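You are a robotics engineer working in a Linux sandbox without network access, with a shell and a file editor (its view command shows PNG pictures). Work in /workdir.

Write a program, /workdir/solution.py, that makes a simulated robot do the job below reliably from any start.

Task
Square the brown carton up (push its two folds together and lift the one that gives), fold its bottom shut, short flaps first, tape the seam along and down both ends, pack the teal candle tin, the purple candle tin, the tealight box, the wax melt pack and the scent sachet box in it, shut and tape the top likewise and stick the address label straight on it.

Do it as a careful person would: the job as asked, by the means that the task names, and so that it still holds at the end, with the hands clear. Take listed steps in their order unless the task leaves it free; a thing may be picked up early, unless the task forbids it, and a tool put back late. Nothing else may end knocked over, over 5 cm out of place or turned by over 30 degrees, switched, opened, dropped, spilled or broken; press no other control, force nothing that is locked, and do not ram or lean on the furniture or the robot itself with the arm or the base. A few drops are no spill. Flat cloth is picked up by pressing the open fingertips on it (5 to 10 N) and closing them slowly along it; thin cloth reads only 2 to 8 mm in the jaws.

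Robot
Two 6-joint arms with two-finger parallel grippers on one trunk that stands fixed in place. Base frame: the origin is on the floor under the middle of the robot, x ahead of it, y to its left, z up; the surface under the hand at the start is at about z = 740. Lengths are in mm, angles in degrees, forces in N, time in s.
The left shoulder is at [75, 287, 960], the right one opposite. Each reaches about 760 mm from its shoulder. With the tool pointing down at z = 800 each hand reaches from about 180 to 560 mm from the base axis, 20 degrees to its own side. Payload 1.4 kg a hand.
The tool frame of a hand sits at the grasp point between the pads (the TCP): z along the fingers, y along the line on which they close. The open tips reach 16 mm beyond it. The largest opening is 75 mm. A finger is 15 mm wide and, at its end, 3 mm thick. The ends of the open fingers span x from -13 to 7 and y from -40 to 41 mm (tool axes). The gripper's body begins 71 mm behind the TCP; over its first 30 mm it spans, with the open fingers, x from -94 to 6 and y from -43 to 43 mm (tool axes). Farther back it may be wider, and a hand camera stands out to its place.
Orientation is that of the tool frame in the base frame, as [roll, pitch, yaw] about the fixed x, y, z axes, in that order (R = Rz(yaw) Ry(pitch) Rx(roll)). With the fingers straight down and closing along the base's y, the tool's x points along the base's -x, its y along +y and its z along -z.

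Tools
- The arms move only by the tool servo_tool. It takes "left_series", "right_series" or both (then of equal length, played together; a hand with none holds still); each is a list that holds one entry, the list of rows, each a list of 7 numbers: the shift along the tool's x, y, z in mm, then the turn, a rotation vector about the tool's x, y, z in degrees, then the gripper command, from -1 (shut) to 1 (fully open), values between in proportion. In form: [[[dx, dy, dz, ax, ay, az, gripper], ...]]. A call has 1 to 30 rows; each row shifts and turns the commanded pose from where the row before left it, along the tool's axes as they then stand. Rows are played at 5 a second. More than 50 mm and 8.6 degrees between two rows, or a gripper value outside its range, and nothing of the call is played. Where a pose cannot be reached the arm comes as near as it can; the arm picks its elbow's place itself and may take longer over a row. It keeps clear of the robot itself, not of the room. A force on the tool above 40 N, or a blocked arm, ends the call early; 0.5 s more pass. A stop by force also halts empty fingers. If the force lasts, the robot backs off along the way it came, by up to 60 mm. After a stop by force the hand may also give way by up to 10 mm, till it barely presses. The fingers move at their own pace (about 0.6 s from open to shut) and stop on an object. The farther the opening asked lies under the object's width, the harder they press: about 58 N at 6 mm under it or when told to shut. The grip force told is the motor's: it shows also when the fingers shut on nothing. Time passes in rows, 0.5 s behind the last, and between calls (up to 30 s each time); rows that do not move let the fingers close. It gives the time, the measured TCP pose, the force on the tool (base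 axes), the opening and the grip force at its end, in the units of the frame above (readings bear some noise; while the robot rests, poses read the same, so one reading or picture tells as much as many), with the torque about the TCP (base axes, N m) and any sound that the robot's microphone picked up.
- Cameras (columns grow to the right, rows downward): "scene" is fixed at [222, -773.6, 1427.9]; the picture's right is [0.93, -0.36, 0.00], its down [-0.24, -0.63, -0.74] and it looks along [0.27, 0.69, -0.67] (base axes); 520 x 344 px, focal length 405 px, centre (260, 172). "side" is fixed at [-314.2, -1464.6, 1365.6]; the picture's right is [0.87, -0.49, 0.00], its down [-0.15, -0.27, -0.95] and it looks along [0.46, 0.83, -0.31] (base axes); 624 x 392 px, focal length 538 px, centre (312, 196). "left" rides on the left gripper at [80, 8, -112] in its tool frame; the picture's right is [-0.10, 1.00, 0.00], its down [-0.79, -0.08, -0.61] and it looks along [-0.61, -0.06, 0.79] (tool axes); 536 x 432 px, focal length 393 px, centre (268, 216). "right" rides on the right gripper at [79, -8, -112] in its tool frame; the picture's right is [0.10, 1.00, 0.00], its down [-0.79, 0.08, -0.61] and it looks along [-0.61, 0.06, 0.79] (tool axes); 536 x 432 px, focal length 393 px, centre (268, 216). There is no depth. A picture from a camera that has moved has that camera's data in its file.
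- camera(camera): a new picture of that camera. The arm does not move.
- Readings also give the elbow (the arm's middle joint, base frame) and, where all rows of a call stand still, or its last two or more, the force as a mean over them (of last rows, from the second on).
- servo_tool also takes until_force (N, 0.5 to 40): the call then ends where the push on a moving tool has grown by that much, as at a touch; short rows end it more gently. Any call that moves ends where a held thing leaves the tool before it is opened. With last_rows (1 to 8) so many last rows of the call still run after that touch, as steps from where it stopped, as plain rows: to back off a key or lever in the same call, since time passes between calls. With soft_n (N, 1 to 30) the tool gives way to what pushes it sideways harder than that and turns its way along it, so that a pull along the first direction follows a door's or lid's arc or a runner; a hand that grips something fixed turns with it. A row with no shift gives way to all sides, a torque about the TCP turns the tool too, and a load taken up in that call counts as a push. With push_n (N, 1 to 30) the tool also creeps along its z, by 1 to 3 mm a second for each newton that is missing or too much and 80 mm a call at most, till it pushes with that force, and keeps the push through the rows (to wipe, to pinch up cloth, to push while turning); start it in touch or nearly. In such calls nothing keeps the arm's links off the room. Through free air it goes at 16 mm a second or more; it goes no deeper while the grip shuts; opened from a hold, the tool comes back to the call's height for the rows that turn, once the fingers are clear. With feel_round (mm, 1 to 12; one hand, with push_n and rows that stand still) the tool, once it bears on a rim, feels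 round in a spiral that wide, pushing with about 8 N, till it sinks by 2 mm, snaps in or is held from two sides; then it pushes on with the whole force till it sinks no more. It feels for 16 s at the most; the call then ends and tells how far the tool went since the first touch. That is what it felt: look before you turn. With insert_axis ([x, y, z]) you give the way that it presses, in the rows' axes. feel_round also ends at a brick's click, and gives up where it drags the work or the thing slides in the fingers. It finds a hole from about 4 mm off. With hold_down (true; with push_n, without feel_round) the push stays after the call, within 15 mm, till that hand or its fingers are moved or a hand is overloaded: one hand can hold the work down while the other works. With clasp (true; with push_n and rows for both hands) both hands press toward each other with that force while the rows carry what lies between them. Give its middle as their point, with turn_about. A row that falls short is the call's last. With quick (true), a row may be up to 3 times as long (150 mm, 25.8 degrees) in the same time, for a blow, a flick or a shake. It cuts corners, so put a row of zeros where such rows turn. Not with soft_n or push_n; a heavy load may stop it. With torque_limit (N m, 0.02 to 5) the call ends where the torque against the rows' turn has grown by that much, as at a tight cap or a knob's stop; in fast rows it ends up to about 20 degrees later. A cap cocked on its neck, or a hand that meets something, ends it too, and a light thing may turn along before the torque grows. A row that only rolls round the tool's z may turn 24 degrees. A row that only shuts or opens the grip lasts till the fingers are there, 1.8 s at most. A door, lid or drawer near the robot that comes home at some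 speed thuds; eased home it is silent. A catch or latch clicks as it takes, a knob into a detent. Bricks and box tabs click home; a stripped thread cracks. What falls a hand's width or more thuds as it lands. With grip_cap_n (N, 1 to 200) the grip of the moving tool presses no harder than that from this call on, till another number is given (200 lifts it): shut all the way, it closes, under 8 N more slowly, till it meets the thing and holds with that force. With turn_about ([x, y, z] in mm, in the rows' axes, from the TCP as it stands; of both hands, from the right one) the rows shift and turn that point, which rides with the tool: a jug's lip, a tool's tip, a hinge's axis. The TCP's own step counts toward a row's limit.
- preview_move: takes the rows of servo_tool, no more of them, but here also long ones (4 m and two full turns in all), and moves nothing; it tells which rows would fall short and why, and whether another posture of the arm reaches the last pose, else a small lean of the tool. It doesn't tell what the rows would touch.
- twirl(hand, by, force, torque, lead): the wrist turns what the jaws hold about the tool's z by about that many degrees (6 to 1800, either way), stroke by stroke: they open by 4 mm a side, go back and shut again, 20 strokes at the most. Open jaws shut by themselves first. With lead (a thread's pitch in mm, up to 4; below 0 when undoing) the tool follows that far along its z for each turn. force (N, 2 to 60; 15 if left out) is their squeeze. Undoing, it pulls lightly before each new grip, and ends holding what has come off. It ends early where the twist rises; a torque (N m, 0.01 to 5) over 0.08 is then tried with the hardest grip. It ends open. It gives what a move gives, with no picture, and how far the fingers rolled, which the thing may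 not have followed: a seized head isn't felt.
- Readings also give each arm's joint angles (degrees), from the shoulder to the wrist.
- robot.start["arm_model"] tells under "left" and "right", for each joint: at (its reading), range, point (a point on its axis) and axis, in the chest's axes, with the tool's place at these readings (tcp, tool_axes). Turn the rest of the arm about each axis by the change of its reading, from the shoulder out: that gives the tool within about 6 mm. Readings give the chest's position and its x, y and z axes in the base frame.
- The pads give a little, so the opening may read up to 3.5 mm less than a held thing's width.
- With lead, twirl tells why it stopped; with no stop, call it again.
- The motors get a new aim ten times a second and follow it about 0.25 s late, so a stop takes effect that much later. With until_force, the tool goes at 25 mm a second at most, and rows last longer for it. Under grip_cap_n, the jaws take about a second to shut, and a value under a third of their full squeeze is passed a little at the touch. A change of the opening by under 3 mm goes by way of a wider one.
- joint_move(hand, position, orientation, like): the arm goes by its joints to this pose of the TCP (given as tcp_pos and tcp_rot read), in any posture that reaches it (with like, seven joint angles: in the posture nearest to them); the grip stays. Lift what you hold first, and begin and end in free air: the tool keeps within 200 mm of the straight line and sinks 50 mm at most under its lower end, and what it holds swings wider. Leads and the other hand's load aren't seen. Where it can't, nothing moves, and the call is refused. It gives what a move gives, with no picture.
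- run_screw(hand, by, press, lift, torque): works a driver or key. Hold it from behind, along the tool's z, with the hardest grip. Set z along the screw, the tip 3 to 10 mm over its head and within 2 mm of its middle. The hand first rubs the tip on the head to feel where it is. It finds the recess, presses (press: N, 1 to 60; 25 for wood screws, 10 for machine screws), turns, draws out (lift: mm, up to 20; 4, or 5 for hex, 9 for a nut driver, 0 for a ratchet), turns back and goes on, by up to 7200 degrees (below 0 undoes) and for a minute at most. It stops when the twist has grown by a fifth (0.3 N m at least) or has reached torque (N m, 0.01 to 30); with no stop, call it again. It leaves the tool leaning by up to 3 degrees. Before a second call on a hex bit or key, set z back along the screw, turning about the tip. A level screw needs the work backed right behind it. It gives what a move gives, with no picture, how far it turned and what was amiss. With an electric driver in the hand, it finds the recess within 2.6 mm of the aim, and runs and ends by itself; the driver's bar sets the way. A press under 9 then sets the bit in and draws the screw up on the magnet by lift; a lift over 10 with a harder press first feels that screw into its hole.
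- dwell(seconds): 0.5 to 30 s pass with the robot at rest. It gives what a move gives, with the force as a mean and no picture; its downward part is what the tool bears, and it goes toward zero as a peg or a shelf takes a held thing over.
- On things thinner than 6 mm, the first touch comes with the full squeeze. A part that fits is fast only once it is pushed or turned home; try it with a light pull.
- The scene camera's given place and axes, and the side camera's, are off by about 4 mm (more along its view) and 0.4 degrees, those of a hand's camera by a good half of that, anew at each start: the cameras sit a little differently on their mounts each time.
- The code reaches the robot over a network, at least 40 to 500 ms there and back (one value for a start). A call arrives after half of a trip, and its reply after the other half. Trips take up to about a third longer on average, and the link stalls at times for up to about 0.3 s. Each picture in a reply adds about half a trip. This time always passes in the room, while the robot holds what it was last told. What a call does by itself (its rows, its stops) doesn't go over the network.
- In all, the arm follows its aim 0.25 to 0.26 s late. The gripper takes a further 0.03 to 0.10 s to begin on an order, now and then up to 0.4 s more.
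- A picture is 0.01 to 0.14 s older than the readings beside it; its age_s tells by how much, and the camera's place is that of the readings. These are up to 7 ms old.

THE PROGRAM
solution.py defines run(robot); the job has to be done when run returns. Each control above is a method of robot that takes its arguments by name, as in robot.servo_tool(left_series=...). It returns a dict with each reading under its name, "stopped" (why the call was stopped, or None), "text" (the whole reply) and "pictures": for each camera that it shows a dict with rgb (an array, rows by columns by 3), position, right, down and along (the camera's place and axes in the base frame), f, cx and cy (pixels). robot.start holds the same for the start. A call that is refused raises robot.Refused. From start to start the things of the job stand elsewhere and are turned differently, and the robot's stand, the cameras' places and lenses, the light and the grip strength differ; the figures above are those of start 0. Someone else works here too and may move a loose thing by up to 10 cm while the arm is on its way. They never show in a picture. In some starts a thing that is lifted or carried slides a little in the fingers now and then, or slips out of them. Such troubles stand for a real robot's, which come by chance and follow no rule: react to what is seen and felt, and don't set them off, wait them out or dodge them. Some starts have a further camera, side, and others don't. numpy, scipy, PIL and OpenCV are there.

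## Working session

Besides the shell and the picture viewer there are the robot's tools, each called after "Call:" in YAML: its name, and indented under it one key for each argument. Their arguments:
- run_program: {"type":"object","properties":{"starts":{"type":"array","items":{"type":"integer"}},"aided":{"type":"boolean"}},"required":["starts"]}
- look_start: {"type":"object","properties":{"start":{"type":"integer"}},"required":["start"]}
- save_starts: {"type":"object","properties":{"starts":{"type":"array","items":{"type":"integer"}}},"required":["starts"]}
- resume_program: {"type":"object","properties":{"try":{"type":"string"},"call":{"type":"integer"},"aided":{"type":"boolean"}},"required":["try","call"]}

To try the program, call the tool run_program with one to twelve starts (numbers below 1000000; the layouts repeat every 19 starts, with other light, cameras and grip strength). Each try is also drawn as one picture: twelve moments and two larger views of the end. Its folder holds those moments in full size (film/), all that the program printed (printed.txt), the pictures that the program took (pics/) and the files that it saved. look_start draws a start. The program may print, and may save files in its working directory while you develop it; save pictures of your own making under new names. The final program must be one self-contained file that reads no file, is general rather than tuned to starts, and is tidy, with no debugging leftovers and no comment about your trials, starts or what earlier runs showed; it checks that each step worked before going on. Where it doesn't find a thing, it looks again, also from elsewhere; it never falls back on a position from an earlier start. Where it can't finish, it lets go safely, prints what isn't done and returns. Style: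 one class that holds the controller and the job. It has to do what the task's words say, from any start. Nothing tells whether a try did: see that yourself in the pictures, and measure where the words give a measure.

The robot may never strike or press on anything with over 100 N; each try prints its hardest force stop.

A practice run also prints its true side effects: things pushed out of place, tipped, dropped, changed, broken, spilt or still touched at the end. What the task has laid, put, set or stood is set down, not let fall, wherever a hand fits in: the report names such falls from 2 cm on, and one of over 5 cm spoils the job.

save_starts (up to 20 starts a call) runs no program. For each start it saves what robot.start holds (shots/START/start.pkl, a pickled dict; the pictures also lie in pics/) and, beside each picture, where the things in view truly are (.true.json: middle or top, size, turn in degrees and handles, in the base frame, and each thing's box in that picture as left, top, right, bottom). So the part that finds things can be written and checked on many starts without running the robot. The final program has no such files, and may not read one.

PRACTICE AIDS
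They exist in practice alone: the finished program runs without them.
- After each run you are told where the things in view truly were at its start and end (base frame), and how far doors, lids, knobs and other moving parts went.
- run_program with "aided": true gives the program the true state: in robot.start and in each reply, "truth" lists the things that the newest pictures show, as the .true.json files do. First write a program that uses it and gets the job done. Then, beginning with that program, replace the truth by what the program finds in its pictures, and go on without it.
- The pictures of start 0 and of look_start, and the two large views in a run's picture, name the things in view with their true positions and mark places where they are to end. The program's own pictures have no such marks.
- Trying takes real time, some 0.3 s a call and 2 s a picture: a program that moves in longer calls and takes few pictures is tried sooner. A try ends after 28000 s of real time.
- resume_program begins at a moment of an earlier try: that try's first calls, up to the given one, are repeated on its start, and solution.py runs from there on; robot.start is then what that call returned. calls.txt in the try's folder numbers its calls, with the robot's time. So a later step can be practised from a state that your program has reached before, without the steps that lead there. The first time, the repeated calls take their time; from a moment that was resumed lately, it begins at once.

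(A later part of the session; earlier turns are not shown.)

Call:
run_program:
  starts: [97,102,104,106,110,108,109,111,112,113,114,120]
  aided: true

```text
start 97: the program ran to its end; ended at 1820 s after 1004 calls; force stops 0; side effects: none; picture: runs/115_start97/film.png
truly, at the start (base frame, mm): candle tin middle [361.0, 0.0, 759.0], turned -98.0 degrees; brown carton inside top [278.0, -225.0, 818.0], turned -90.0 degrees; candle tin middle [392.0, 83.0, 759.0], turned 67.0 degrees; tealight box middle [497.0, -110.0, 758.0], turned -101.0 degrees; wax melt pack middle [379.0, 208.0, 752.0], turned -154.0 degrees; scent sachet box middle [230.0, 93.0, 751.0], turned 160.0 degrees; address label middle [466.0, 10.0, 815.0], turned -90.0 degrees; brown carton left wall middle [323.0, -195.0, 748.0], turned to 2.0 degrees (shut 90.0, open 0.0); brown carton left top flap middle [408.0, -195.0, 748.0], turned to 0.0 degrees (shut 90.0, open 0.0); brown carton left bottom flap middle [238.0, -195.0, 748.0], turned to 0.0 degrees (shut 90.0, open 0.0); brown carton front top flap middle [412.0, -225.0, 742.0], turned to 0.0 degrees (shut 90.0, open 0.0); brown carton back wall middle [323.0, -375.0, 751.0], turned to 178.0 degrees (shut 90.0, open 0.0); brown carton back top flap middle [412.0, -375.0, 751.0], turned to 0.0 degrees (shut 90.0, open 0.0); brown carton back bottom flap middle [234.0, -375.0, 751.0], turned to 0.0 degrees (shut 90.0, open 0.0); brown carton right wall middle [323.0, -405.0, 744.0], turned to 2.0 degrees (shut 90.0, open 0.0); brown carton right top flap middle [408.0, -405.0, 744.0], turned to -0.0 degrees (shut 90.0, open 0.0)
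truly, at the end (base frame, mm): brown carton middle [269.0, -227.0, 742.0], turned -94.0 degrees; candle tin middle [315.0, 62.0, 759.0], turned -165.0 degrees; brown carton inside top [225.0, -224.0, 819.0], turned -94.0 degrees; candle tin middle [392.0, 83.0, 759.0], turned 67.0 degrees; tealight box middle [548.0, -394.0, 758.0], turned 165.0 degrees; wax melt pack middle [379.0, 208.0, 752.0], turned -154.0 degrees; scent sachet box middle [230.0, 93.0, 751.0], turned 160.0 degrees; address label middle [466.0, 10.0, 815.0], turned -90.0 degrees; brown carton right bottom flap middle [173.0, -402.0, 745.0], turned to -1.0 degrees (shut 90.0, open 0.0); brown carton back bottom flap middle [171.0, -371.0, 751.0], turned to 1.4 degrees (shut 90.0, open 0.0); brown carton right wall middle [258.0, -407.0, 745.0], turned to 2.0 degrees (shut 90.0, open 0.0); brown carton back wall middle [260.0, -377.0, 751.0], turned to 178.0 degrees (shut 90.0, open 0.0); brown carton right top flap middle [342.0, -412.0, 745.0], turned to 1.1 degrees (shut 90.0, open 0.0); red tape gun middle [358.0, -626.0, 769.0], turned 9.0 degrees; brown carton back top flap middle [348.0, -382.0, 751.0], turned to -1.0 degrees (shut 90.0, open 0.0); brown carton front bottom flap middle [180.0, -222.0, 743.0], turned to 1.1 degrees (shut 90.0, open 0.0)
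truly, parts that move: brown carton left wall turns from 90 (shut) to 0 (open) degrees: 2 at the start, 2 to 19.8 on the way, 2 at the end; brown carton left top flap turns from 90 (shut) to 0 (open) degrees: 0 at the start, -0.7 to 0 on the way, -0.6 at the end; brown carton left bottom flap turns from 90 (shut) to 0 (open) degrees: 0 at the start, -7.7 to 0.8 on the way, -1 at the end; brown carton front top flap turns from 90 (shut) to 0 (open) degrees: 0 at the start, -2.3 to 1 on the way, 0.9 at the end; brown carton back wall turns from 90 (shut) to 0 (open) degrees: 178 at the start, 160.2 to 178 on the way, 178 at the end; brown carton back top flap turns from 90 (shut) to 0 (open) degrees: 0 at the start, -1.7 to 0.2 on the way, -1 at the end; brown carton back bottom flap turns from 90 (shut) to 0 (open) degrees: 0 at the start, 0 to 3.1 on the way, 1.4 at the end; brown carton right wall turns from 90 (shut) to 0 (open) degrees: 2 at the start, 2 to 19.8 on the way, 2 at the end
Gave up: the carton does not stay in its place. Not done: square the carton; upend it; fold the bottom's short flaps and far flap; fold the bottom's near flap; tape the bottom; stand the carton upright; pack the teal candle tin; pack the purple candle tin; pack the tealight box; pack the wax melt pack; pack the scent sachet box; fold the top's short flaps and near flap; fold the top's far flap; tape the top; lay the label on; press it down straight; put the tape gun back

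start 102: the program ran to its end; ended at 2352 s after 1155 calls; force stops 6, the hardest at 53 N; side effects: pk gun is still touched; picture: runs/115_start102/film.png
truly, at the start (base frame, mm): candle tin middle [579.0, 43.0, 759.0], turned 100.0 degrees; brown carton inside top [461.0, -271.0, 818.0], turned -72.0 degrees; candle tin middle [469.0, 71.0, 759.0], turned -118.0 degrees; tealight box middle [492.0, -45.0, 758.0], turned -58.0 degrees; wax melt pack middle [751.0, 139.0, 752.0], turned -56.0 degrees; scent sachet box middle [617.0, 195.0, 751.0], turned -44.0 degrees; address label middle [691.0, -37.0, 815.0], turned -66.0 degrees; brown carton left bottom flap middle [413.0, -255.0, 748.0], turned to 0.0 degrees (shut 90.0, open 0.0); brown carton front bottom flap middle [419.0, -285.0, 742.0], turned to 0.0 degrees (shut 90.0, open 0.0); brown carton left wall middle [494.0, -228.0, 748.0], turned to 2.0 degrees (shut 90.0, open 0.0); brown carton back bottom flap middle [466.0, -427.0, 751.0], turned to 0.0 degrees (shut 90.0, open 0.0); brown carton left top flap middle [575.0, -202.0, 748.0], turned to 0.0 degrees (shut 90.0, open 0.0); brown carton front top flap middle [588.0, -229.0, 742.0], turned to 0.0 degrees (shut 90.0, open 0.0); brown carton right bottom flap middle [479.0, -455.0, 744.0], turned to -0.0 degrees (shut 90.0, open 0.0); brown carton back wall middle [551.0, -399.0, 751.0], turned to 178.0 degrees (shut 90.0, open 0.0); brown carton right wall middle [560.0, -428.0, 744.0], turned to 2.0 degrees (shut 90.0, open 0.0)
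truly, at the end (base frame, mm): brown carton middle [530.0, -167.0, 792.0], turned -66.0 degrees; candle tin middle [481.0, -150.0, 766.0], turned 177.0 degrees; brown carton inside top [460.0, -198.0, 748.0], turned -66.0 degrees; candle tin middle [511.0, -195.0, 765.0], turned 137.0 degrees; tealight box middle [434.0, -205.0, 765.0], turned -67.0 degrees; wax melt pack middle [432.0, -196.0, 806.0], turned 111.0 degrees; scent sachet box middle [490.0, -176.0, 796.0], turned 114.0 degrees; address label middle [691.0, -37.0, 815.0], turned -66.0 degrees; red tape gun middle [420.0, -652.0, 902.0], turned 53.0 degrees; brown carton right wall middle [503.0, -297.0, 792.0], turned to 88.9 degrees (shut 90.0, open 0.0); brown carton right top flap middle [488.0, -263.0, 833.0], turned to 99.1 degrees (shut 90.0, open 0.0)
truly, parts that move: brown carton left bottom flap turns from 90 (shut) to 0 (open) degrees: 0 at the start, 0 to 158.2 on the way, 89.7 at the end; brown carton front bottom flap turns from 90 (shut) to 0 (open) degrees: 0 at the start, 0 to 90.5 on the way, 90 at the end; brown carton left wall turns from 90 (shut) to 0 (open) degrees: 2 at the start, 2 to 135.1 on the way, 88.9 at the end; brown carton back bottom flap turns from 90 (shut) to 0 (open) degrees: 0 at the start, -13.8 to 90.4 on the way, 90 at the end; brown carton left top flap turns from 90 (shut) to 0 (open) degrees: 0 at the start, 0 to 96.4 on the way, 89.9 at the end; brown carton front top flap turns from 90 (shut) to 0 (open) degrees: 0 at the start, -13.6 to 90.2 on the way, 90.2 at the end; brown carton right bottom flap turns from 90 (shut) to 0 (open) degrees: -0 at the start, -0 to 154.5 on the way, 89.7 at the end; brown carton back wall turns from 90 (shut) to 0 (open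) degrees: 178 at the start, 45 to 178 on the way, 91.1 at the end
CAPPED

start 104: the program ran to its end; ended at 1664 s after 898 calls; force stops 0; side effects: none; picture: runs/115_start104/film.png
truly, at the start (base frame, mm): brown carton middle [330.0, -148.0, 742.0], turned -85.0 degrees; candle tin middle [482.0, 55.0, 759.0], turned 5.0 degrees; brown carton inside top [286.0, -152.0, 818.0], turned -85.0 degrees; candle tin middle [619.0, -39.0, 759.0], turned 9.0 degrees; tealight box middle [387.0, 107.0, 758.0], turned 85.0 degrees; wax melt pack middle [412.0, 223.0, 752.0], turned 83.0 degrees; scent sachet box middle [398.0, 337.0, 751.0], turned -169.0 degrees; address label middle [586.0, 162.0, 815.0], turned -98.0 degrees; brown carton left wall middle [327.0, -118.0, 748.0], turned to 2.0 degrees (shut 90.0, open 0.0); brown carton left top flap middle [412.0, -110.0, 748.0], turned to 0.0 degrees (shut 90.0, open 0.0); brown carton front top flap middle [419.0, -140.0, 742.0], turned to 0.0 degrees (shut 90.0, open 0.0); brown carton back wall middle [344.0, -297.0, 751.0], turned to 178.0 degrees (shut 90.0, open 0.0); brown carton left bottom flap middle [243.0, -126.0, 748.0], turned to 0.0 degrees (shut 90.0, open 0.0); brown carton front bottom flap middle [242.0, -157.0, 742.0], turned to 0.0 degrees (shut 90.0, open 0.0); brown carton back top flap middle [433.0, -289.0, 751.0], turned to 0.0 degrees (shut 90.0, open 0.0); brown carton right wall middle [347.0, -327.0, 744.0], turned to 2.0 degrees (shut 90.0, open 0.0)
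truly, at the end (base frame, mm): brown carton middle [505.0, -164.0, 792.0], turned -63.0 degrees; candle tin middle [459.0, -151.0, 766.0], turned 121.0 degrees; brown carton inside top [436.0, -199.0, 748.0], turned -63.0 degrees; candle tin middle [489.0, -196.0, 765.0], turned -95.0 degrees; tealight box middle [411.0, -204.0, 765.0], turned 113.0 degrees; wax melt pack middle [401.0, -183.0, 795.0], turned -67.0 degrees; scent sachet box middle [458.0, -169.0, 795.0], turned -65.0 degrees; address label middle [450.0, -143.0, 845.0], turned -151.0 degrees
truly, parts that move: brown carton left wall turns from 90 (shut) to 0 (open) degrees: 2 at the start, 2 to 135 on the way, 88.7 at the end; brown carton left top flap turns from 90 (shut) to 0 (open) degrees: 0 at the start, -1.5 to 109.4 on the way, 90 at the end; brown carton front top flap turns from 90 (shut) to 0 (open) degrees: 0 at the start, -14.8 to 90.3 on the way, 90.3 at the end; brown carton back wall turns from 90 (shut) to 0 (open) degrees: 178 at the start, 45 to 178 on the way, 91.3 at the end; brown carton left bottom flap turns from 90 (shut) to 0 (open) degrees: 0 at the start, 0 to 161.6 on the way, 89.7 at the end; brown carton front bottom flap turns from 90 (shut) to 0 (open) degrees: 0 at the start, 0 to 90.5 on the way, 90 at the end; brown carton back top flap turns from 90 (shut) to 0 (open) degrees: 0 at the start, -0.1 to 90.3 on the way, 90 at the end; brown carton right wall turns from 90 (shut) to 0 (open) degrees: 2 at the start, 2 to 135 on the way, 88.7 at the end
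The job is done.

start 106: the program ran to its end; ended at 1659 s after 894 calls; force stops 0; side effects: none; picture: runs/115_start106/film.png
truly, at the start (base frame, mm): candle tin middle [301.0, 254.0, 759.0], turned 69.0 degrees; brown carton inside top [431.0, -132.0, 818.0], turned -123.0 degrees; candle tin middle [277.0, 49.0, 759.0], turned 20.0 degrees; tealight box middle [432.0, 309.0, 758.0], turned -101.0 degrees; wax melt pack middle [538.0, 231.0, 752.0], turned -24.0 degrees; scent sachet box middle [255.0, 154.0, 751.0], turned 80.0 degrees; address label middle [516.0, 110.0, 815.0], turned -90.0 degrees; brown carton back bottom flap middle [313.0, -234.0, 751.0], turned to 0.0 degrees (shut 90.0, open 0.0); brown carton front bottom flap middle [394.0, -108.0, 742.0], turned to 0.0 degrees (shut 90.0, open 0.0); brown carton left bottom flap middle [414.0, -85.0, 748.0], turned to 0.0 degrees (shut 90.0, open 0.0); brown carton right bottom flap middle [300.0, -262.0, 744.0], turned to -0.0 degrees (shut 90.0, open 0.0); brown carton back wall middle [387.0, -282.0, 751.0], turned to 178.0 degrees (shut 90.0, open 0.0); brown carton left wall middle [485.0, -131.0, 748.0], turned to 2.0 degrees (shut 90.0, open 0.0); brown carton right wall middle [371.0, -308.0, 744.0], turned to 2.0 degrees (shut 90.0, open 0.0); brown carton back top flap middle [462.0, -331.0, 751.0], turned to 0.0 degrees (shut 90.0, open 0.0); brown carton left top flap middle [556.0, -177.0, 748.0], turned to 0.0 degrees (shut 90.0, open 0.0)
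truly, at the end (base frame, mm): brown carton middle [498.0, -168.0, 792.0], turned -65.0 degrees; brown carton inside top [429.0, -201.0, 748.0], turned -65.0 degrees; candle tin middle [475.0, -203.0, 765.0], turned 19.0 degrees; tealight box middle [406.0, -205.0, 765.0], turned 116.0 degrees; wax melt pack middle [393.0, -186.0, 795.0], turned 115.0 degrees; address label middle [444.0, -150.0, 845.0], turned -155.0 degrees; red tape gun middle [403.0, -526.0, 769.0], turned 11.0 degrees
truly, parts that move: brown carton back bottom flap turns from 90 (shut) to 0 (open) degrees: 0 at the start, -13.6 to 90.4 on the way, 90 at the end; brown carton front bottom flap turns from 90 (shut) to 0 (open) degrees: 0 at the start, 0 to 90.5 on the way, 90 at the end; brown carton left bottom flap turns from 90 (shut) to 0 (open) degrees: 0 at the start, 0 to 166.9 on the way, 89.7 at the end; brown carton right bottom flap turns from 90 (shut) to 0 (open) degrees: -0 at the start, -0 to 151 on the way, 89.7 at the end; brown carton back wall turns from 90 (shut) to 0 (open) degrees: 178 at the start, 45 to 178 on the way, 90.7 at the end; brown carton left wall turns from 90 (shut) to 0 (open) degrees: 2 at the start, 2 to 135 on the way, 89.3 at the end; brown carton right wall turns from 90 (shut) to 0 (open) degrees: 2 at the start, 2 to 135 on the way, 89.3 at the end; brown carton back top flap turns from 90 (shut) to 0 (open) degrees: 0 at the start, 0 to 90.3 on the way, 90.1 at the end
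The job is done.

start 110: the program ran to its end; ended at 1754 s after 851 calls; force stops 1, the hardest at 41 N; side effects: none; picture: runs/115_start110/film.png
truly, at the start (base frame, mm): candle tin middle [445.0, 243.0, 759.0], turned 143.0 degrees; brown carton inside top [311.0, -197.0, 818.0], turned -61.0 degrees; candle tin middle [330.0, 120.0, 759.0], turned 65.0 degrees; tealight box middle [304.0, 9.0, 758.0], turned 46.0 degrees; wax melt pack middle [543.0, 140.0, 752.0], turned 146.0 degrees; scent sachet box middle [240.0, 149.0, 751.0], turned 168.0 degrees; address label middle [548.0, -41.0, 815.0], turned -88.0 degrees; brown carton left wall middle [336.0, -149.0, 748.0], turned to 2.0 degrees (shut 90.0, open 0.0); brown carton left bottom flap middle [262.0, -190.0, 748.0], turned to 0.0 degrees (shut 90.0, open 0.0); brown carton front bottom flap middle [273.0, -219.0, 742.0], turned to 0.0 degrees (shut 90.0, open 0.0); brown carton left top flap middle [410.0, -108.0, 748.0], turned to 0.0 degrees (shut 90.0, open 0.0); brown carton front top flap middle [428.0, -132.0, 742.0], turned to 0.0 degrees (shut 90.0, open 0.0); brown carton back wall middle [423.0, -306.0, 751.0], turned to 178.0 degrees (shut 90.0, open 0.0); brown carton back bottom flap middle [346.0, -349.0, 751.0], turned to 0.0 degrees (shut 90.0, open 0.0); brown carton back top flap middle [501.0, -263.0, 751.0], turned to 0.0 degrees (shut 90.0, open 0.0); brown carton right bottom flap middle [364.0, -374.0, 744.0], turned to -0.0 degrees (shut 90.0, open 0.0)
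truly, at the end (base frame, mm): brown carton middle [484.0, -178.0, 792.0], turned -60.0 degrees; candle tin middle [434.0, -167.0, 766.0], turned -161.0 degrees; brown carton inside top [418.0, -217.0, 748.0], turned -60.0 degrees; candle tin middle [465.0, -213.0, 765.0], turned 30.0 degrees; tealight box middle [399.0, -229.0, 765.0], turned 123.0 degrees; wax melt pack middle [383.0, -204.0, 795.0], turned -61.0 degrees; address label middle [441.0, -198.0, 845.0], turned -154.0 degrees; brown carton back wall middle [353.0, -258.0, 792.0], turned to 91.1 degrees (shut 90.0, open 0.0); red tape gun middle [456.0, -657.0, 769.0], turned 2.0 degrees
truly, parts that move: brown carton left wall turns from 90 (shut) to 0 (open) degrees: 2 at the start, 2 to 135 on the way, 88.9 at the end; brown carton left bottom flap turns from 90 (shut) to 0 (open) degrees: 0 at the start, 0 to 156.3 on the way, 89.7 at the end; brown carton front bottom flap turns from 90 (shut) to 0 (open) degrees: 0 at the start, -3.9 to 90.4 on the way, 90 at the end; brown carton left top flap turns from 90 (shut) to 0 (open) degrees: 0 at the start, -0.1 to 104 on the way, 90 at the end; brown carton front top flap turns from 90 (shut) to 0 (open) degrees: 0 at the start, -24.1 to 90.3 on the way, 90.3 at the end; brown carton back wall turns from 90 (shut) to 0 (open) degrees: 178 at the start, 45 to 178 on the way, 91.1 at the end; brown carton back bottom flap turns from 90 (shut) to 0 (open) degrees: 0 at the start, -14.2 to 90.4 on the way, 90 at the end; brown carton back top flap turns from 90 (shut) to 0 (open) degrees: 0 at the start, -28.9 to 90.3 on the way, 90.1 at the end
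The job is done.

start 108: the program ran to its end; ended at 1970 s after 971 calls; force stops 0; side effects: none; picture: runs/115_start108/film.png
truly, at the start (base frame, mm): candle tin middle [467.0, 68.0, 759.0], turned 179.0 degrees; brown carton inside top [397.0, -170.0, 818.0], turned -108.0 degrees; candle tin middle [310.0, 190.0, 759.0], turned 133.0 degrees; tealight box middle [327.0, -3.0, 758.0], turned 46.0 degrees; wax melt pack middle [428.0, 202.0, 752.0], turned -165.0 degrees; scent sachet box middle [589.0, 201.0, 751.0], turned 57.0 degrees; address label middle [611.0, 42.0, 815.0], turned -98.0 degrees; brown carton left bottom flap middle [368.0, -129.0, 748.0], turned to 0.0 degrees (shut 90.0, open 0.0); brown carton front bottom flap middle [355.0, -157.0, 742.0], turned to 0.0 degrees (shut 90.0, open 0.0); brown carton back bottom flap middle [310.0, -300.0, 751.0], turned to 0.0 degrees (shut 90.0, open 0.0); brown carton left wall middle [449.0, -155.0, 748.0], turned to 2.0 degrees (shut 90.0, open 0.0); brown carton right bottom flap middle [304.0, -330.0, 744.0], turned to -0.0 degrees (shut 90.0, open 0.0); brown carton back wall middle [395.0, -326.0, 751.0], turned to 178.0 degrees (shut 90.0, open 0.0); brown carton right wall middle [385.0, -355.0, 744.0], turned to 2.0 degrees (shut 90.0, open 0.0); brown carton left top flap middle [530.0, -180.0, 748.0], turned to 0.0 degrees (shut 90.0, open 0.0); brown carton front top flap middle [524.0, -210.0, 742.0], turned to 0.0 degrees (shut 90.0, open 0.0)
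truly, at the end (base frame, mm): brown carton middle [514.0, -158.0, 792.0], turned -61.0 degrees; candle tin middle [461.0, -143.0, 766.0], turned -55.0 degrees; brown carton inside top [447.0, -195.0, 748.0], turned -61.0 degrees; candle tin middle [494.0, -189.0, 765.0], turned -50.0 degrees; tealight box middle [431.0, -211.0, 765.0], turned 121.0 degrees; wax melt pack middle [414.0, -186.0, 795.0], turned -61.0 degrees; scent sachet box middle [473.0, -171.0, 796.0], turned 120.0 degrees; address label middle [397.0, -182.0, 845.0], turned -151.0 degrees
truly, parts that move: brown carton left bottom flap turns from 90 (shut) to 0 (open) degrees: 0 at the start, 0 to 158.8 on the way, 89.7 at the end; brown carton front bottom flap turns from 90 (shut) to 0 (open) degrees: 0 at the start, -3.6 to 90.5 on the way, 90 at the end; brown carton back bottom flap turns from 90 (shut) to 0 (open) degrees: 0 at the start, -12.6 to 90.4 on the way, 90 at the end; brown carton left wall turns from 90 (shut) to 0 (open) degrees: 2 at the start, 2 to 135 on the way, 89 at the end; brown carton right bottom flap turns from 90 (shut) to 0 (open) degrees: -0 at the start, -0.1 to 156 on the way, 89.7 at the end; brown carton back wall turns from 90 (shut) to 0 (open) degrees: 178 at the start, 45 to 178 on the way, 91 at the end; brown carton right wall turns from 90 (shut) to 0 (open) degrees: 2 at the start, 2 to 135 on the way, 89 at the end; brown carton left top flap turns from 90 (shut) to 0 (open) degrees: 0 at the start, 0 to 95.3 on the way, 89.9 at the end
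The job is done.

start 109: the program ran to its end; ended at 1745 s after 947 calls; force stops 0; side effects: none; picture: runs/115_start109/film.png
truly, at the start (base frame, mm): brown carton middle [405.0, -320.0, 742.0], turned -59.0 degrees; candle tin middle [467.0, -19.0, 759.0], turned 65.0 degrees; brown carton inside top [367.0, -343.0, 818.0], turned -59.0 degrees; candle tin middle [298.0, -95.0, 759.0], turned 75.0 degrees; tealight box middle [369.0, 125.0, 758.0], turned 148.0 degrees; wax melt pack middle [336.0, 30.0, 752.0], turned 4.0 degrees; scent sachet box middle [562.0, -214.0, 751.0], turned -70.0 degrees; address label middle [566.0, -66.0, 815.0], turned -80.0 degrees; brown carton left bottom flap middle [317.0, -338.0, 748.0], turned to 0.0 degrees (shut 90.0, open 0.0); brown carton front bottom flap middle [329.0, -365.0, 742.0], turned to 0.0 degrees (shut 90.0, open 0.0); brown carton left wall middle [389.0, -294.0, 748.0], turned to 2.0 degrees (shut 90.0, open 0.0); brown carton left top flap middle [462.0, -250.0, 748.0], turned to 0.0 degrees (shut 90.0, open 0.0); brown carton front top flap middle [481.0, -274.0, 742.0], turned to 0.0 degrees (shut 90.0, open 0.0); brown carton back bottom flap middle [406.0, -494.0, 751.0], turned to 0.0 degrees (shut 90.0, open 0.0); brown carton back wall middle [482.0, -448.0, 751.0], turned to 178.0 degrees (shut 90.0, open 0.0); brown carton right bottom flap middle [425.0, -518.0, 744.0], turned to -0.0 degrees (shut 90.0, open 0.0)
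truly, at the end (base frame, mm): brown carton middle [508.0, -204.0, 792.0], turned -68.0 degrees; candle tin middle [464.0, -189.0, 766.0], turned -150.0 degrees; brown carton inside top [437.0, -233.0, 748.0], turned -68.0 degrees; candle tin middle [491.0, -237.0, 765.0], turned 148.0 degrees; tealight box middle [413.0, -244.0, 765.0], turned -68.0 degrees; wax melt pack middle [402.0, -220.0, 795.0], turned -70.0 degrees; scent sachet box middle [463.0, -206.0, 795.0], turned -66.0 degrees; address label middle [408.0, -229.0, 845.0], turned -165.0 degrees
truly, parts that move: brown carton left bottom flap turns from 90 (shut) to 0 (open) degrees: 0 at the start, 0 to 158 on the way, 89.7 at the end; brown carton front bottom flap turns from 90 (shut) to 0 (open) degrees: 0 at the start, 0 to 90.5 on the way, 90 at the end; brown carton left wall turns from 90 (shut) to 0 (open) degrees: 2 at the start, 2 to 135 on the way, 88.4 at the end; brown carton left top flap turns from 90 (shut) to 0 (open) degrees: 0 at the start, 0 to 101.3 on the way, 89.9 at the end; brown carton front top flap turns from 90 (shut) to 0 (open) degrees: 0 at the start, -14.1 to 90.3 on the way, 90.3 at the end; brown carton back bottom flap turns from 90 (shut) to 0 (open) degrees: 0 at the start, -12.2 to 90.6 on the way, 90 at the end; brown carton back wall turns from 90 (shut) to 0 (open) degrees: 178 at the start, 45 to 178 on the way, 91.6 at the end; brown carton right bottom flap turns from 90 (shut) to 0 (open) degrees: -0 at the start, -0.4 to 158.2 on the way, 89.7 at the end
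The job is done.

start 111: the program ran to its end; ended at 1859 s after 946 calls; force stops 0; side effects: none; picture: runs/115_start111/film.png
truly, at the start (base frame, mm): brown carton middle [491.0, -235.0, 742.0], turned -99.0 degrees; candle tin middle [580.0, -56.0, 759.0], turned -10.0 degrees; brown carton inside top [447.0, -228.0, 818.0], turned -99.0 degrees; candle tin middle [412.0, 159.0, 759.0], turned 167.0 degrees; tealight box middle [465.0, 17.0, 758.0], turned -87.0 degrees; wax melt pack middle [639.0, 165.0, 752.0], turned 175.0 degrees; scent sachet box middle [605.0, 58.0, 751.0], turned 131.0 degrees; address label middle [705.0, -1.0, 815.0], turned -113.0 degrees; brown carton left bottom flap middle [412.0, -192.0, 748.0], turned to 0.0 degrees (shut 90.0, open 0.0); brown carton front bottom flap middle [404.0, -221.0, 742.0], turned to 0.0 degrees (shut 90.0, open 0.0); brown carton back bottom flap middle [380.0, -369.0, 751.0], turned to 0.0 degrees (shut 90.0, open 0.0); brown carton left wall middle [496.0, -205.0, 748.0], turned to 2.0 degrees (shut 90.0, open 0.0); brown carton right bottom flap middle [379.0, -399.0, 744.0], turned to -0.0 degrees (shut 90.0, open 0.0); brown carton back wall middle [468.0, -383.0, 751.0], turned to 178.0 degrees (shut 90.0, open 0.0); brown carton right wall middle [463.0, -413.0, 744.0], turned to 2.0 degrees (shut 90.0, open 0.0); brown carton left top flap middle [580.0, -218.0, 748.0], turned to 0.0 degrees (shut 90.0, open 0.0)
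truly, at the end (base frame, mm): brown carton middle [503.0, -165.0, 792.0], turned -65.0 degrees; candle tin middle [457.0, -141.0, 766.0], turned 16.0 degrees; brown carton inside top [433.0, -197.0, 748.0], turned -65.0 degrees; candle tin middle [483.0, -192.0, 765.0], turned 54.0 degrees; tealight box middle [412.0, -211.0, 765.0], turned -69.0 degrees; wax melt pack middle [391.0, -183.0, 795.0], turned -70.0 degrees; scent sachet box middle [450.0, -168.0, 796.0], turned -68.0 degrees; address label middle [451.0, -138.0, 845.0], turned -158.0 degrees
truly, parts that move: brown carton left bottom flap turns from 90 (shut) to 0 (open) degrees: 0 at the start, 0 to 159 on the way, 89.7 at the end; brown carton front bottom flap turns from 90 (shut) to 0 (open) degrees: 0 at the start, 0 to 90.5 on the way, 90 at the end; brown carton back bottom flap turns from 90 (shut) to 0 (open) degrees: 0 at the start, -13.7 to 90.4 on the way, 90 at the end; brown carton left wall turns from 90 (shut) to 0 (open) degrees: 2 at the start, 2 to 135 on the way, 88.7 at the end; brown carton right bottom flap turns from 90 (shut) to 0 (open) degrees: -0 at the start, -0 to 150.7 on the way, 89.7 at the end; brown carton back wall turns from 90 (shut) to 0 (open) degrees: 178 at the start, 45 to 178 on the way, 91.3 at the end; brown carton right wall turns from 90 (shut) to 0 (open) degrees: 2 at the start, 2 to 135 on the way, 88.7 at the end; brown carton left top flap turns from 90 (shut) to 0 (open) degrees: 0 at the start, -0.1 to 113.8 on the way, 90 at the end
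The job is done.

start 112: the program ran to its end; ended at 1638 s after 895 calls; force stops 0; side effects: none; picture: runs/115_start112/film.png
truly, at the start (base frame, mm): brown carton middle [523.0, -275.0, 742.0], turned -90.0 degrees; candle tin middle [574.0, -93.0, 759.0], turned 18.0 degrees; brown carton inside top [478.0, -275.0, 818.0], turned -90.0 degrees; candle tin middle [519.0, 170.0, 759.0], turned 50.0 degrees; tealight box middle [378.0, 59.0, 758.0], turned 87.0 degrees; wax melt pack middle [459.0, -36.0, 752.0], turned -107.0 degrees; scent sachet box middle [629.0, 112.0, 751.0], turned 145.0 degrees; address label middle [666.0, -40.0, 815.0], turned -90.0 degrees; brown carton left bottom flap middle [438.0, -245.0, 748.0], turned to 0.0 degrees (shut 90.0, open 0.0); brown carton front bottom flap middle [434.0, -275.0, 742.0], turned to 0.0 degrees (shut 90.0, open 0.0); brown carton left wall middle [523.0, -245.0, 748.0], turned to 2.0 degrees (shut 90.0, open 0.0); brown carton back bottom flap middle [434.0, -425.0, 751.0], turned to 0.0 degrees (shut 90.0, open 0.0); brown carton right bottom flap middle [438.0, -455.0, 744.0], turned to -0.0 degrees (shut 90.0, open 0.0); brown carton left top flap middle [608.0, -245.0, 748.0], turned to 0.0 degrees (shut 90.0, open 0.0); brown carton back wall middle [523.0, -425.0, 751.0], turned to 178.0 degrees (shut 90.0, open 0.0); brown carton front top flap middle [612.0, -275.0, 742.0], turned to 0.0 degrees (shut 90.0, open 0.0)
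truly, at the end (base frame, mm): brown carton middle [514.0, -167.0, 792.0], turned -63.0 degrees; candle tin middle [460.0, -147.0, 766.0], turned 95.0 degrees; brown carton inside top [445.0, -201.0, 748.0], turned -63.0 degrees; candle tin middle [493.0, -191.0, 764.0], turned -74.0 degrees; tealight box middle [422.0, -212.0, 765.0], turned 117.0 degrees; wax melt pack middle [412.0, -184.0, 795.0], turned -64.0 degrees; scent sachet box middle [469.0, -174.0, 796.0], turned -64.0 degrees; address label middle [392.0, -183.0, 845.0], turned -153.0 degrees
truly, parts that move: brown carton left bottom flap turns from 90 (shut) to 0 (open) degrees: 0 at the start, 0 to 161.8 on the way, 89.7 at the end; brown carton front bottom flap turns from 90 (shut) to 0 (open) degrees: 0 at the start, -0.8 to 90.5 on the way, 90 at the end; brown carton left wall turns from 90 (shut) to 0 (open) degrees: 2 at the start, 2 to 135 on the way, 89 at the end; brown carton back bottom flap turns from 90 (shut) to 0 (open) degrees: 0 at the start, -13.2 to 90.4 on the way, 90 at the end; brown carton right bottom flap turns from 90 (shut) to 0 (open) degrees: -0 at the start, -0 to 146.5 on the way, 89.7 at the end; brown carton left top flap turns from 90 (shut) to 0 (open) degrees: 0 at the start, -1.4 to 112.2 on the way, 89.9 at the end; brown carton back wall turns from 90 (shut) to 0 (open) degrees: 178 at the start, 45 to 178 on the way, 91 at the end; brown carton front top flap turns from 90 (shut) to 0 (open) degrees: 0 at the start, -13.8 to 90.3 on the way, 90.2 at the end
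The job is done.

start 113: the program ran to its end; ended at 1727 s after 864 calls; force stops 0; side effects: none; picture: runs/115_start113/film.png
truly, at the start (base frame, mm): brown carton middle [392.0, -186.0, 742.0], turned -78.0 degrees; candle tin middle [363.0, 43.0, 759.0], turned -120.0 degrees; brown carton inside top [348.0, -195.0, 818.0], turned -78.0 degrees; candle tin middle [592.0, -39.0, 759.0], turned -5.0 degrees; tealight box middle [266.0, 140.0, 758.0], turned 94.0 degrees; wax melt pack middle [307.0, 250.0, 752.0], turned 126.0 degrees; scent sachet box middle [411.0, 285.0, 751.0], turned 141.0 degrees; address label middle [475.0, 99.0, 815.0], turned -108.0 degrees; brown carton left bottom flap middle [303.0, -174.0, 748.0], turned to 0.0 degrees (shut 90.0, open 0.0); brown carton left wall middle [386.0, -156.0, 748.0], turned to 2.0 degrees (shut 90.0, open 0.0); brown carton front bottom flap middle [305.0, -205.0, 742.0], turned to 0.0 degrees (shut 90.0, open 0.0); brown carton left top flap middle [469.0, -138.0, 748.0], turned to 0.0 degrees (shut 90.0, open 0.0); brown carton front top flap middle [479.0, -167.0, 742.0], turned to 0.0 degrees (shut 90.0, open 0.0); label feeder middle [506.0, 89.0, 777.0], turned -108.0 degrees; brown carton back bottom flap middle [337.0, -351.0, 751.0], turned to 0.0 degrees (shut 90.0, open 0.0); brown carton back wall middle [424.0, -332.0, 751.0], turned to 178.0 degrees (shut 90.0, open 0.0)
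truly, at the end (base frame, mm): brown carton middle [513.0, -156.0, 792.0], turned -63.0 degrees; candle tin middle [460.0, -138.0, 766.0], turned 103.0 degrees; brown carton inside top [445.0, -192.0, 748.0], turned -63.0 degrees; candle tin middle [491.0, -187.0, 765.0], turned -177.0 degrees; tealight box middle [425.0, -202.0, 765.0], turned 120.0 degrees; wax melt pack middle [415.0, -180.0, 795.0], turned -62.0 degrees; scent sachet box middle [472.0, -162.0, 796.0], turned -63.0 degrees; address label middle [461.0, -144.0, 846.0], turned -150.0 degrees
truly, parts that move: brown carton left bottom flap turns from 90 (shut) to 0 (open) degrees: 0 at the start, 0 to 164.2 on the way, 89.7 at the end; brown carton left wall turns from 90 (shut) to 0 (open) degrees: 2 at the start, 2 to 135 on the way, 88.8 at the end; brown carton front bottom flap turns from 90 (shut) to 0 (open) degrees: 0 at the start, 0 to 90.4 on the way, 90 at the end; brown carton left top flap turns from 90 (shut) to 0 (open) degrees: 0 at the start, 0 to 105.9 on the way, 90 at the end; brown carton front top flap turns from 90 (shut) to 0 (open) degrees: 0 at the start, -1.5 to 90.3 on the way, 90.3 at the end; brown carton back bottom flap turns from 90 (shut) to 0 (open) degrees: 0 at the start, -14.5 to 90.4 on the way, 90 at the end; brown carton back wall turns from 90 (shut) to 0 (open) degrees: 178 at the start, 45 to 178 on the way, 91.2 at the end; brown carton right bottom flap turns from 90 (shut) to 0 (open) degrees: -0 at the start, -0 to 150.2 on the way, 89.7 at the end
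The job is done.

start 114: the program ran to its end; ended at 1594 s after 827 calls; force stops 0; side effects: none; picture: runs/115_start114/film.png
truly, at the start (base frame, mm): brown carton middle [471.0, -198.0, 742.0], turned -90.0 degrees; candle tin middle [322.0, 179.0, 759.0], turned 124.0 degrees; brown carton inside top [427.0, -198.0, 818.0], turned -90.0 degrees; candle tin middle [620.0, -54.0, 759.0], turned -35.0 degrees; tealight box middle [451.0, 22.0, 758.0], turned 11.0 degrees; wax melt pack middle [431.0, 267.0, 752.0], turned -58.0 degrees; scent sachet box middle [311.0, -8.0, 751.0], turned -95.0 degrees; address label middle [563.0, 68.0, 815.0], turned -92.0 degrees; brown carton left bottom flap middle [386.0, -168.0, 748.0], turned to 0.0 degrees (shut 90.0, open 0.0); brown carton front bottom flap middle [382.0, -198.0, 742.0], turned to 0.0 degrees (shut 90.0, open 0.0); brown carton left wall middle [471.0, -168.0, 748.0], turned to 2.0 degrees (shut 90.0, open 0.0); brown carton back bottom flap middle [383.0, -348.0, 751.0], turned to 0.0 degrees (shut 90.0, open 0.0); brown carton left top flap middle [556.0, -167.0, 748.0], turned to 0.0 degrees (shut 90.0, open 0.0); brown carton back wall middle [472.0, -348.0, 751.0], turned to 178.0 degrees (shut 90.0, open 0.0); brown carton right bottom flap middle [387.0, -378.0, 744.0], turned to -0.0 degrees (shut 90.0, open 0.0); brown carton front top flap middle [560.0, -197.0, 742.0], turned to 0.0 degrees (shut 90.0, open 0.0)
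truly, at the end (base frame, mm): brown carton middle [505.0, -163.0, 792.0], turned -63.0 degrees; candle tin middle [454.0, -148.0, 766.0], turned -135.0 degrees; brown carton inside top [437.0, -199.0, 748.0], turned -63.0 degrees; candle tin middle [485.0, -197.0, 765.0], turned 1.0 degrees; tealight box middle [418.0, -205.0, 765.0], turned -59.0 degrees; wax melt pack middle [407.0, -185.0, 795.0], turned 118.0 degrees; scent sachet box middle [463.0, -164.0, 796.0], turned 117.0 degrees; address label middle [450.0, -145.0, 845.0], turned -152.0 degrees
truly, parts that move: brown carton left bottom flap turns from 90 (shut) to 0 (open) degrees: 0 at the start, 0 to 162.4 on the way, 89.7 at the end; brown carton front bottom flap turns from 90 (shut) to 0 (open) degrees: 0 at the start, 0 to 90.3 on the way, 90 at the end; brown carton left wall turns from 90 (shut) to 0 (open) degrees: 2 at the start, 2 to 135 on the way, 89.1 at the end; brown carton back bottom flap turns from 90 (shut) to 0 (open) degrees: 0 at the start, -13.4 to 90.3 on the way, 90 at the end; brown carton left top flap turns from 90 (shut) to 0 (open) degrees: 0 at the start, 0 to 110.5 on the way, 90 at the end; brown carton back wall turns from 90 (shut) to 0 (open) degrees: 178 at the start, 45 to 178 on the way, 90.9 at the end; brown carton right bottom flap turns from 90 (shut) to 0 (open) degrees: -0 at the start, -0 to 147.9 on the way, 89.7 at the end; brown carton front top flap turns from 90 (shut) to 0 (open) degrees: 0 at the start, -14.8 to 90.3 on the way, 90.3 at the end
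The job is done.

start 120: the program ran to its end; ended at 1514 s after 821 calls; force stops 0; side effects: none; picture: runs/115_start120/film.png
truly, at the start (base frame, mm): brown carton middle [358.0, -112.0, 742.0], turned -81.0 degrees; candle tin middle [275.0, 85.0, 759.0], turned -64.0 degrees; brown carton inside top [314.0, -119.0, 818.0], turned -81.0 degrees; candle tin middle [393.0, 316.0, 759.0], turned 105.0 degrees; tealight box middle [418.0, 120.0, 758.0], turned -86.0 degrees; wax melt pack middle [321.0, 178.0, 752.0], turned 166.0 degrees; scent sachet box middle [493.0, 245.0, 751.0], turned 130.0 degrees; address label middle [575.0, 28.0, 815.0], turned -72.0 degrees; brown carton left wall middle [354.0, -82.0, 748.0], turned to 2.0 degrees (shut 90.0, open 0.0); brown carton left bottom flap middle [270.0, -95.0, 748.0], turned to 0.0 degrees (shut 90.0, open 0.0); brown carton front bottom flap middle [270.0, -125.0, 742.0], turned to 0.0 degrees (shut 90.0, open 0.0); brown carton left top flap middle [438.0, -70.0, 748.0], turned to 0.0 degrees (shut 90.0, open 0.0); brown carton front top flap middle [446.0, -99.0, 742.0], turned to 0.0 degrees (shut 90.0, open 0.0); brown carton back wall middle [380.0, -260.0, 751.0], turned to 178.0 degrees (shut 90.0, open 0.0); brown carton back bottom flap middle [293.0, -274.0, 751.0], turned to 0.0 degrees (shut 90.0, open 0.0); brown carton back top flap middle [468.0, -247.0, 751.0], turned to 0.0 degrees (shut 90.0, open 0.0)
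truly, at the end (base frame, mm): brown carton middle [511.0, -162.0, 792.0], turned -65.0 degrees; candle tin middle [465.0, -147.0, 766.0], turned -132.0 degrees; brown carton inside top [441.0, -195.0, 748.0], turned -65.0 degrees; candle tin middle [490.0, -195.0, 765.0], turned 67.0 degrees; tealight box middle [422.0, -204.0, 765.0], turned -62.0 degrees; wax melt pack middle [407.0, -182.0, 795.0], turned -66.0 degrees; scent sachet box middle [463.0, -162.0, 796.0], turned -61.0 degrees; address label middle [464.0, -149.0, 845.0], turned -163.0 degrees
truly, parts that move: brown carton left wall turns from 90 (shut) to 0 (open) degrees: 2 at the start, 2 to 135 on the way, 88.5 at the end; brown carton left bottom flap turns from 90 (shut) to 0 (open) degrees: 0 at the start, 0 to 160.9 on the way, 89.7 at the end; brown carton front bottom flap turns from 90 (shut) to 0 (open) degrees: 0 at the start, 0 to 90.5 on the way, 90 at the end; brown carton left top flap turns from 90 (shut) to 0 (open) degrees: 0 at the start, 0 to 113.7 on the way, 90 at the end; brown carton front top flap turns from 90 (shut) to 0 (open) degrees: 0 at the start, -13.7 to 90.3 on the way, 90.3 at the end; brown carton back wall turns from 90 (shut) to 0 (open) degrees: 178 at the start, 45 to 178 on the way, 91.5 at the end; brown carton back bottom flap turns from 90 (shut) to 0 (open) degrees: 0 at the start, -13.2 to 90.5 on the way, 90 at the end; brown carton back top flap turns from 90 (shut) to 0 (open) degrees: 0 at the start, 0 to 90.3 on the way, 90 at the end
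The job is done.
```

```bash
cd /workdir; cut -c1-190 runs/115_start97/log.txt | sed 's/ C(/ C(/' | head -90
```

```text
32 edge 401.90118946136073 0.059 0.002 C(323 -225 742)y-90t0 kw=178
32 layout 180.0 [ 285.  -296.   -94.7] [ 412.5 -230.   -64.8] [ 425.  -220.   -66.4] [ 272.9 -242.3 -179.2] [471.2  17.4   0.6] [ 361.6 -602.   -15.9] C(323 -225 742)y-90t0 kw=178
##### survey call 32 t 68.6 wall ser:18/256/64s cam:14/0/11s cpu 7s
32 plan carrying -1.41 [ 43. -20. -22. -29.] 0.2s
    why left slack 5@1 q[ 32.  74.  40.  46.  50. -61.]; solid -21 label ball -35 moment 1; touched 28 table ball -10 moment 1; gap 441@1
34 spot tealight box (497 -101 78) moved (-6 0 -1) 1.00 0.72 err (-0 9 -1)
40 took tealight box 42.3 R(496 -101 753)(-0 -0 0) kw=178
47 put tealight box [ 0.1  0.  -2.9] R(541 -400 755)(2 0 8) kw=178
51 spot tealight box (554 -406 -16) moved (13 -6 -1) 1.00 0.77 err (6 -12 -1)
54 spot teal candle tin (369 3 2) moved (0 -2 0) 1.00 1.00 err (8 3 0)
59 took teal candle tin 52.6 L(369 1 752)(-1 1 0) C(323 -225 742)y-90t0 kw=178
69 put teal candle tin [-1.8  2.3 -2.8] L(323 68 751)(-1 2 9) C(323 -225 742)y-90t0
73 spot teal candle tin (322 68 -65) moved (1 -2 0) 1.00 0.73 err (7 6 0)
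75 spot carton (329 -292 -90) moved (56 -49 89) 0.92 0.80 err (8 12 0)
75 plan drag 1.00 [-118.   -3.  -56.   31.  126.    7.   21.    5.] 0.4s
79 spot carton (333 -293 -91) moved (4 -1 -2) 0.85 0.88 err (12 10 -1)
98 dragged 2 True L(291 -170 750)(4 1 12) R(281 -420 754)(5 -1 15) C(292 -225 742)y-95t0 kw=178
103 spot carton (292 -291 -94) moved (7 5 0) 0.84 0.63 err (9 12 1)
103 plan opening 0.77 [  1.   3. -12.  16.] 2.6s
106 spot carton (334 -296 -95) moved (42 -6 -0) 0.68 0.42 err (51 7 0)
106 plan opening 0.69 [  0.  28. -12.  27.] 2.2s
109 spot carton (333 -296 -95) moved (-1 1 -0) 0.70 0.50 err (50 7 -0)
114 levels (-0.5 1.5) L(351 -94 740)(-2 3 5) R(316 -507 742)(-0 -0 4) C(292 -225 742)y-95t0 kw=178
133 opened None 5.3 L(342 -105 749)(1 -1 -0) R(313 -442 785)(1 -1 1) C(274 -212 742)y-90t0 kw=178
138 spot carton (281 -278 -89) moved (-53 18 6) 0.84 0.62 err (9 13 1)
138 plan drag 1.00 [-122.    6.  -65.   21.  117.    8.  -12.    1.] 0.3s
142 spot carton (280 -278 -90) moved (-1 -0 -1) 0.67 0.87 err (8 12 -0)
153 dragged 2 True L(301 -175 752)(-2 6 5) R(286 -414 753)(2 -1 8) C(285 -227 742)y-94t0 kw=178
157 spot carton (287 -294 -93) moved (2 2 2) 0.78 0.62 err (8 11 1)
157 plan opening 0.63 [-1.  2.  0. 13.] 2.3s
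160 spot carton FAILED
166 spot carton (300 -308 -94) moved (13 -14 -1) 0.41 0.98 err (22 -2 0)
166 plan opening 0.49 [ 1.  6.  3. 11.] 2.2s
174 levels (-1.9 2.7) L(312 -105 739)(-2 4 6) R(286 -517 743)(-2 2 4) C(286 -227 742)y-94t0 kw=178
193 opened None 4.3 L(314 -114 745)(-1 1 -1) R(286 -460 787)(-1 1 -2) C(282 -221 742)y-93t0 kw=178
198 spot carton (286 -288 -91) moved (-14 20 2) 0.81 0.60 err (10 11 2)
198 plan drag 1.00 [-117.    5.  -68.   27.  112.    1.   17.    2.] 0.3s
202 spot carton (284 -288 -92) moved (-2 -0 -1) 0.65 0.87 err (8 11 1)
214 dragged 2 True L(299 -177 752)(0 0 9) R(278 -407 754)(2 3 10) C(286 -225 742)y-95t0 kw=178
218 spot carton (285 -292 -95) moved (0 4 0) 0.89 0.60 err (8 11 0)
218 plan opening 0.77 [  0.  -1. -11.  13.] 2.6s
221 spot carton (332 -299 -97) moved (47 -7 -3) 0.64 0.42 err (55 4 -2)
221 plan opening 0.64 [-1. 30. -9. 21.] 2.4s
224 spot carton (331 -298 -97) moved (-1 1 0) 0.63 0.45 err (54 5 -2)
229 levels (-0.6 2.8) L(358 -98 740)(-2 4 6) R(306 -506 743)(-3 3 6) C(286 -225 742)y-95t0 kw=178
255 prised 10 -13 L(348 -97 742)(1 8 4) R(331 -449 850)(1 -15 2) C(281 -199 766)y-87t12 kw=170 lbf=-4 lw=10 rbf=-5 rw=10
258 opened False 3.3 L(354 -95 741)(-1 1 -1) R(310 -483 750)(0 -1 1) C(276 -198 747)y-90t3 kw=176 lw=4 rw=4
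266 opened None 4.6 L(344 -115 752)(0 0 0) R(304 -441 790)(-0 -1 0) C(268 -218 751)y-90t5 kw=175 lw=5 rw=5
271 spot carton (278 -281 -89) moved (-54 18 8) 0.84 0.62 err (12 15 1)
271 plan drag 1.00 [-115.   18.  -71.   33.  124.    5.   24.   11.] 0.4s
275 spot carton FAILED
281 spot carton (293 -295 -89) moved (14 -15 0) 0.36 0.97 err (27 0 1)
281 plan drag 1.00 [-117.    9.  -60.   35.  117.   -1.   -4.   -1.] 0.4s
302 dragged 2 True L(298 -172 750)(-1 1 12) R(276 -412 753)(4 -2 11) C(265 -213 742)y-94t0 kw=178
307 spot carton (267 -280 -93) moved (-18 16 1) 0.94 0.57 err (10 11 1)
307 plan opening 0.81 [-3. -4. 12.  4.] 2.4s
310 spot carton FAILED
315 spot carton (277 -301 -93) moved (9 -22 0) 0.38 0.87 err (19 -10 1)
315 plan opening 0.65 [ 0. -1. 12.  6.] 2.4s
319 spot carton FAILED
324 spot carton (275 -306 -93) moved (-1 -5 -0) 0.39 0.91 err (18 -15 1)
324 plan opening 0.44 [ 0. -2. 12.  3.] 2.4s
333 levels (-1.0 -0.4) L(284 -104 739)(-1 6 8) R(264 -515 740)(-2 4 5) C(265 -213 742)y-94t0
358 opened None 2.3 L(288 -112 748)(-0 -0 -2) R(265 -434 825)(1 -2 -1) C(268 -218 747)y-91t3 kw=177 lw=3 rw=3
362 spot carton (276 -286 -90) moved (1 20 3) 0.80 0.58 err (12 14 2)
362 plan drag 0.96 [-117.   -1.  -65.   34.  106.    6.   -3.    2.] 0.4s
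365 spot carton FAILED
371 spot carton (287 -307 -90) moved (11 -20 0) 0.37 0.96 err (23 -6 2)
371 plan drag 1.00 [-117.   14.  -67.   37.  109.   11.   -2.    0.] 0.3s
375 spot carton FAILED
381 spot carton (286 -310 -90) moved (-1 -3 0) 0.34 0.94 err (22 -10 2)
381 plan drag 1.00 [-127.    2.  -74.   23.  106.    9.  -12.    2.] 0.3s
400 dragged 2 True L(293 -160 751)(-3 4 10) R(287 -401 752)(1 -7 16) C(272 -208 742)y-95t0 kw=178
404 spot carton (272 -274 -95) moved (-13 22 0) 0.89 0.58 err (8 12 0)
404 plan opening 0.91 [-2. -5. 10.  4.] 1.4s
407 spot carton FAILED
412 spot carton (285 -289 -95) moved (13 -15 -0) 0.38 0.92 err (20 -3 0)
412 plan opening 0.78 [ -0.   1. -12.  12.] 2.6s
420 levels (-1.7 5.4) L(301 -86 739)(-1 4 6) R(267 -496 745)(-4 3 10) C(273 -208 742)y-95t0 kw=178
439 trouble Traceback (most recent call last):
  File "/workdir/packer.py", line 2558, in attempt
    step(*arguments)
    ~~~~^^^^^^^^^^^^
  File "/workdir/packer.py", line 2486, in square_up
    raise Failed('the carton does not open')
packer.Failed: the carton does not open
 L(302 -76 806)(0 0 -1) R(272 -427 821)(1 0 -1) C(270 -193 742)y-94t0 kw=178
442 spot carton (270 -259 -94) moved (-14 30 1) 0.89 0.58 err (8 12 0)
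442 plan drag 1.00 [-6. 19. 11.  4.] 0.2s
444 spot carton (272 -258 -95) moved (1 0 -1) 0.65 0.85 err (9 13 -1)
```

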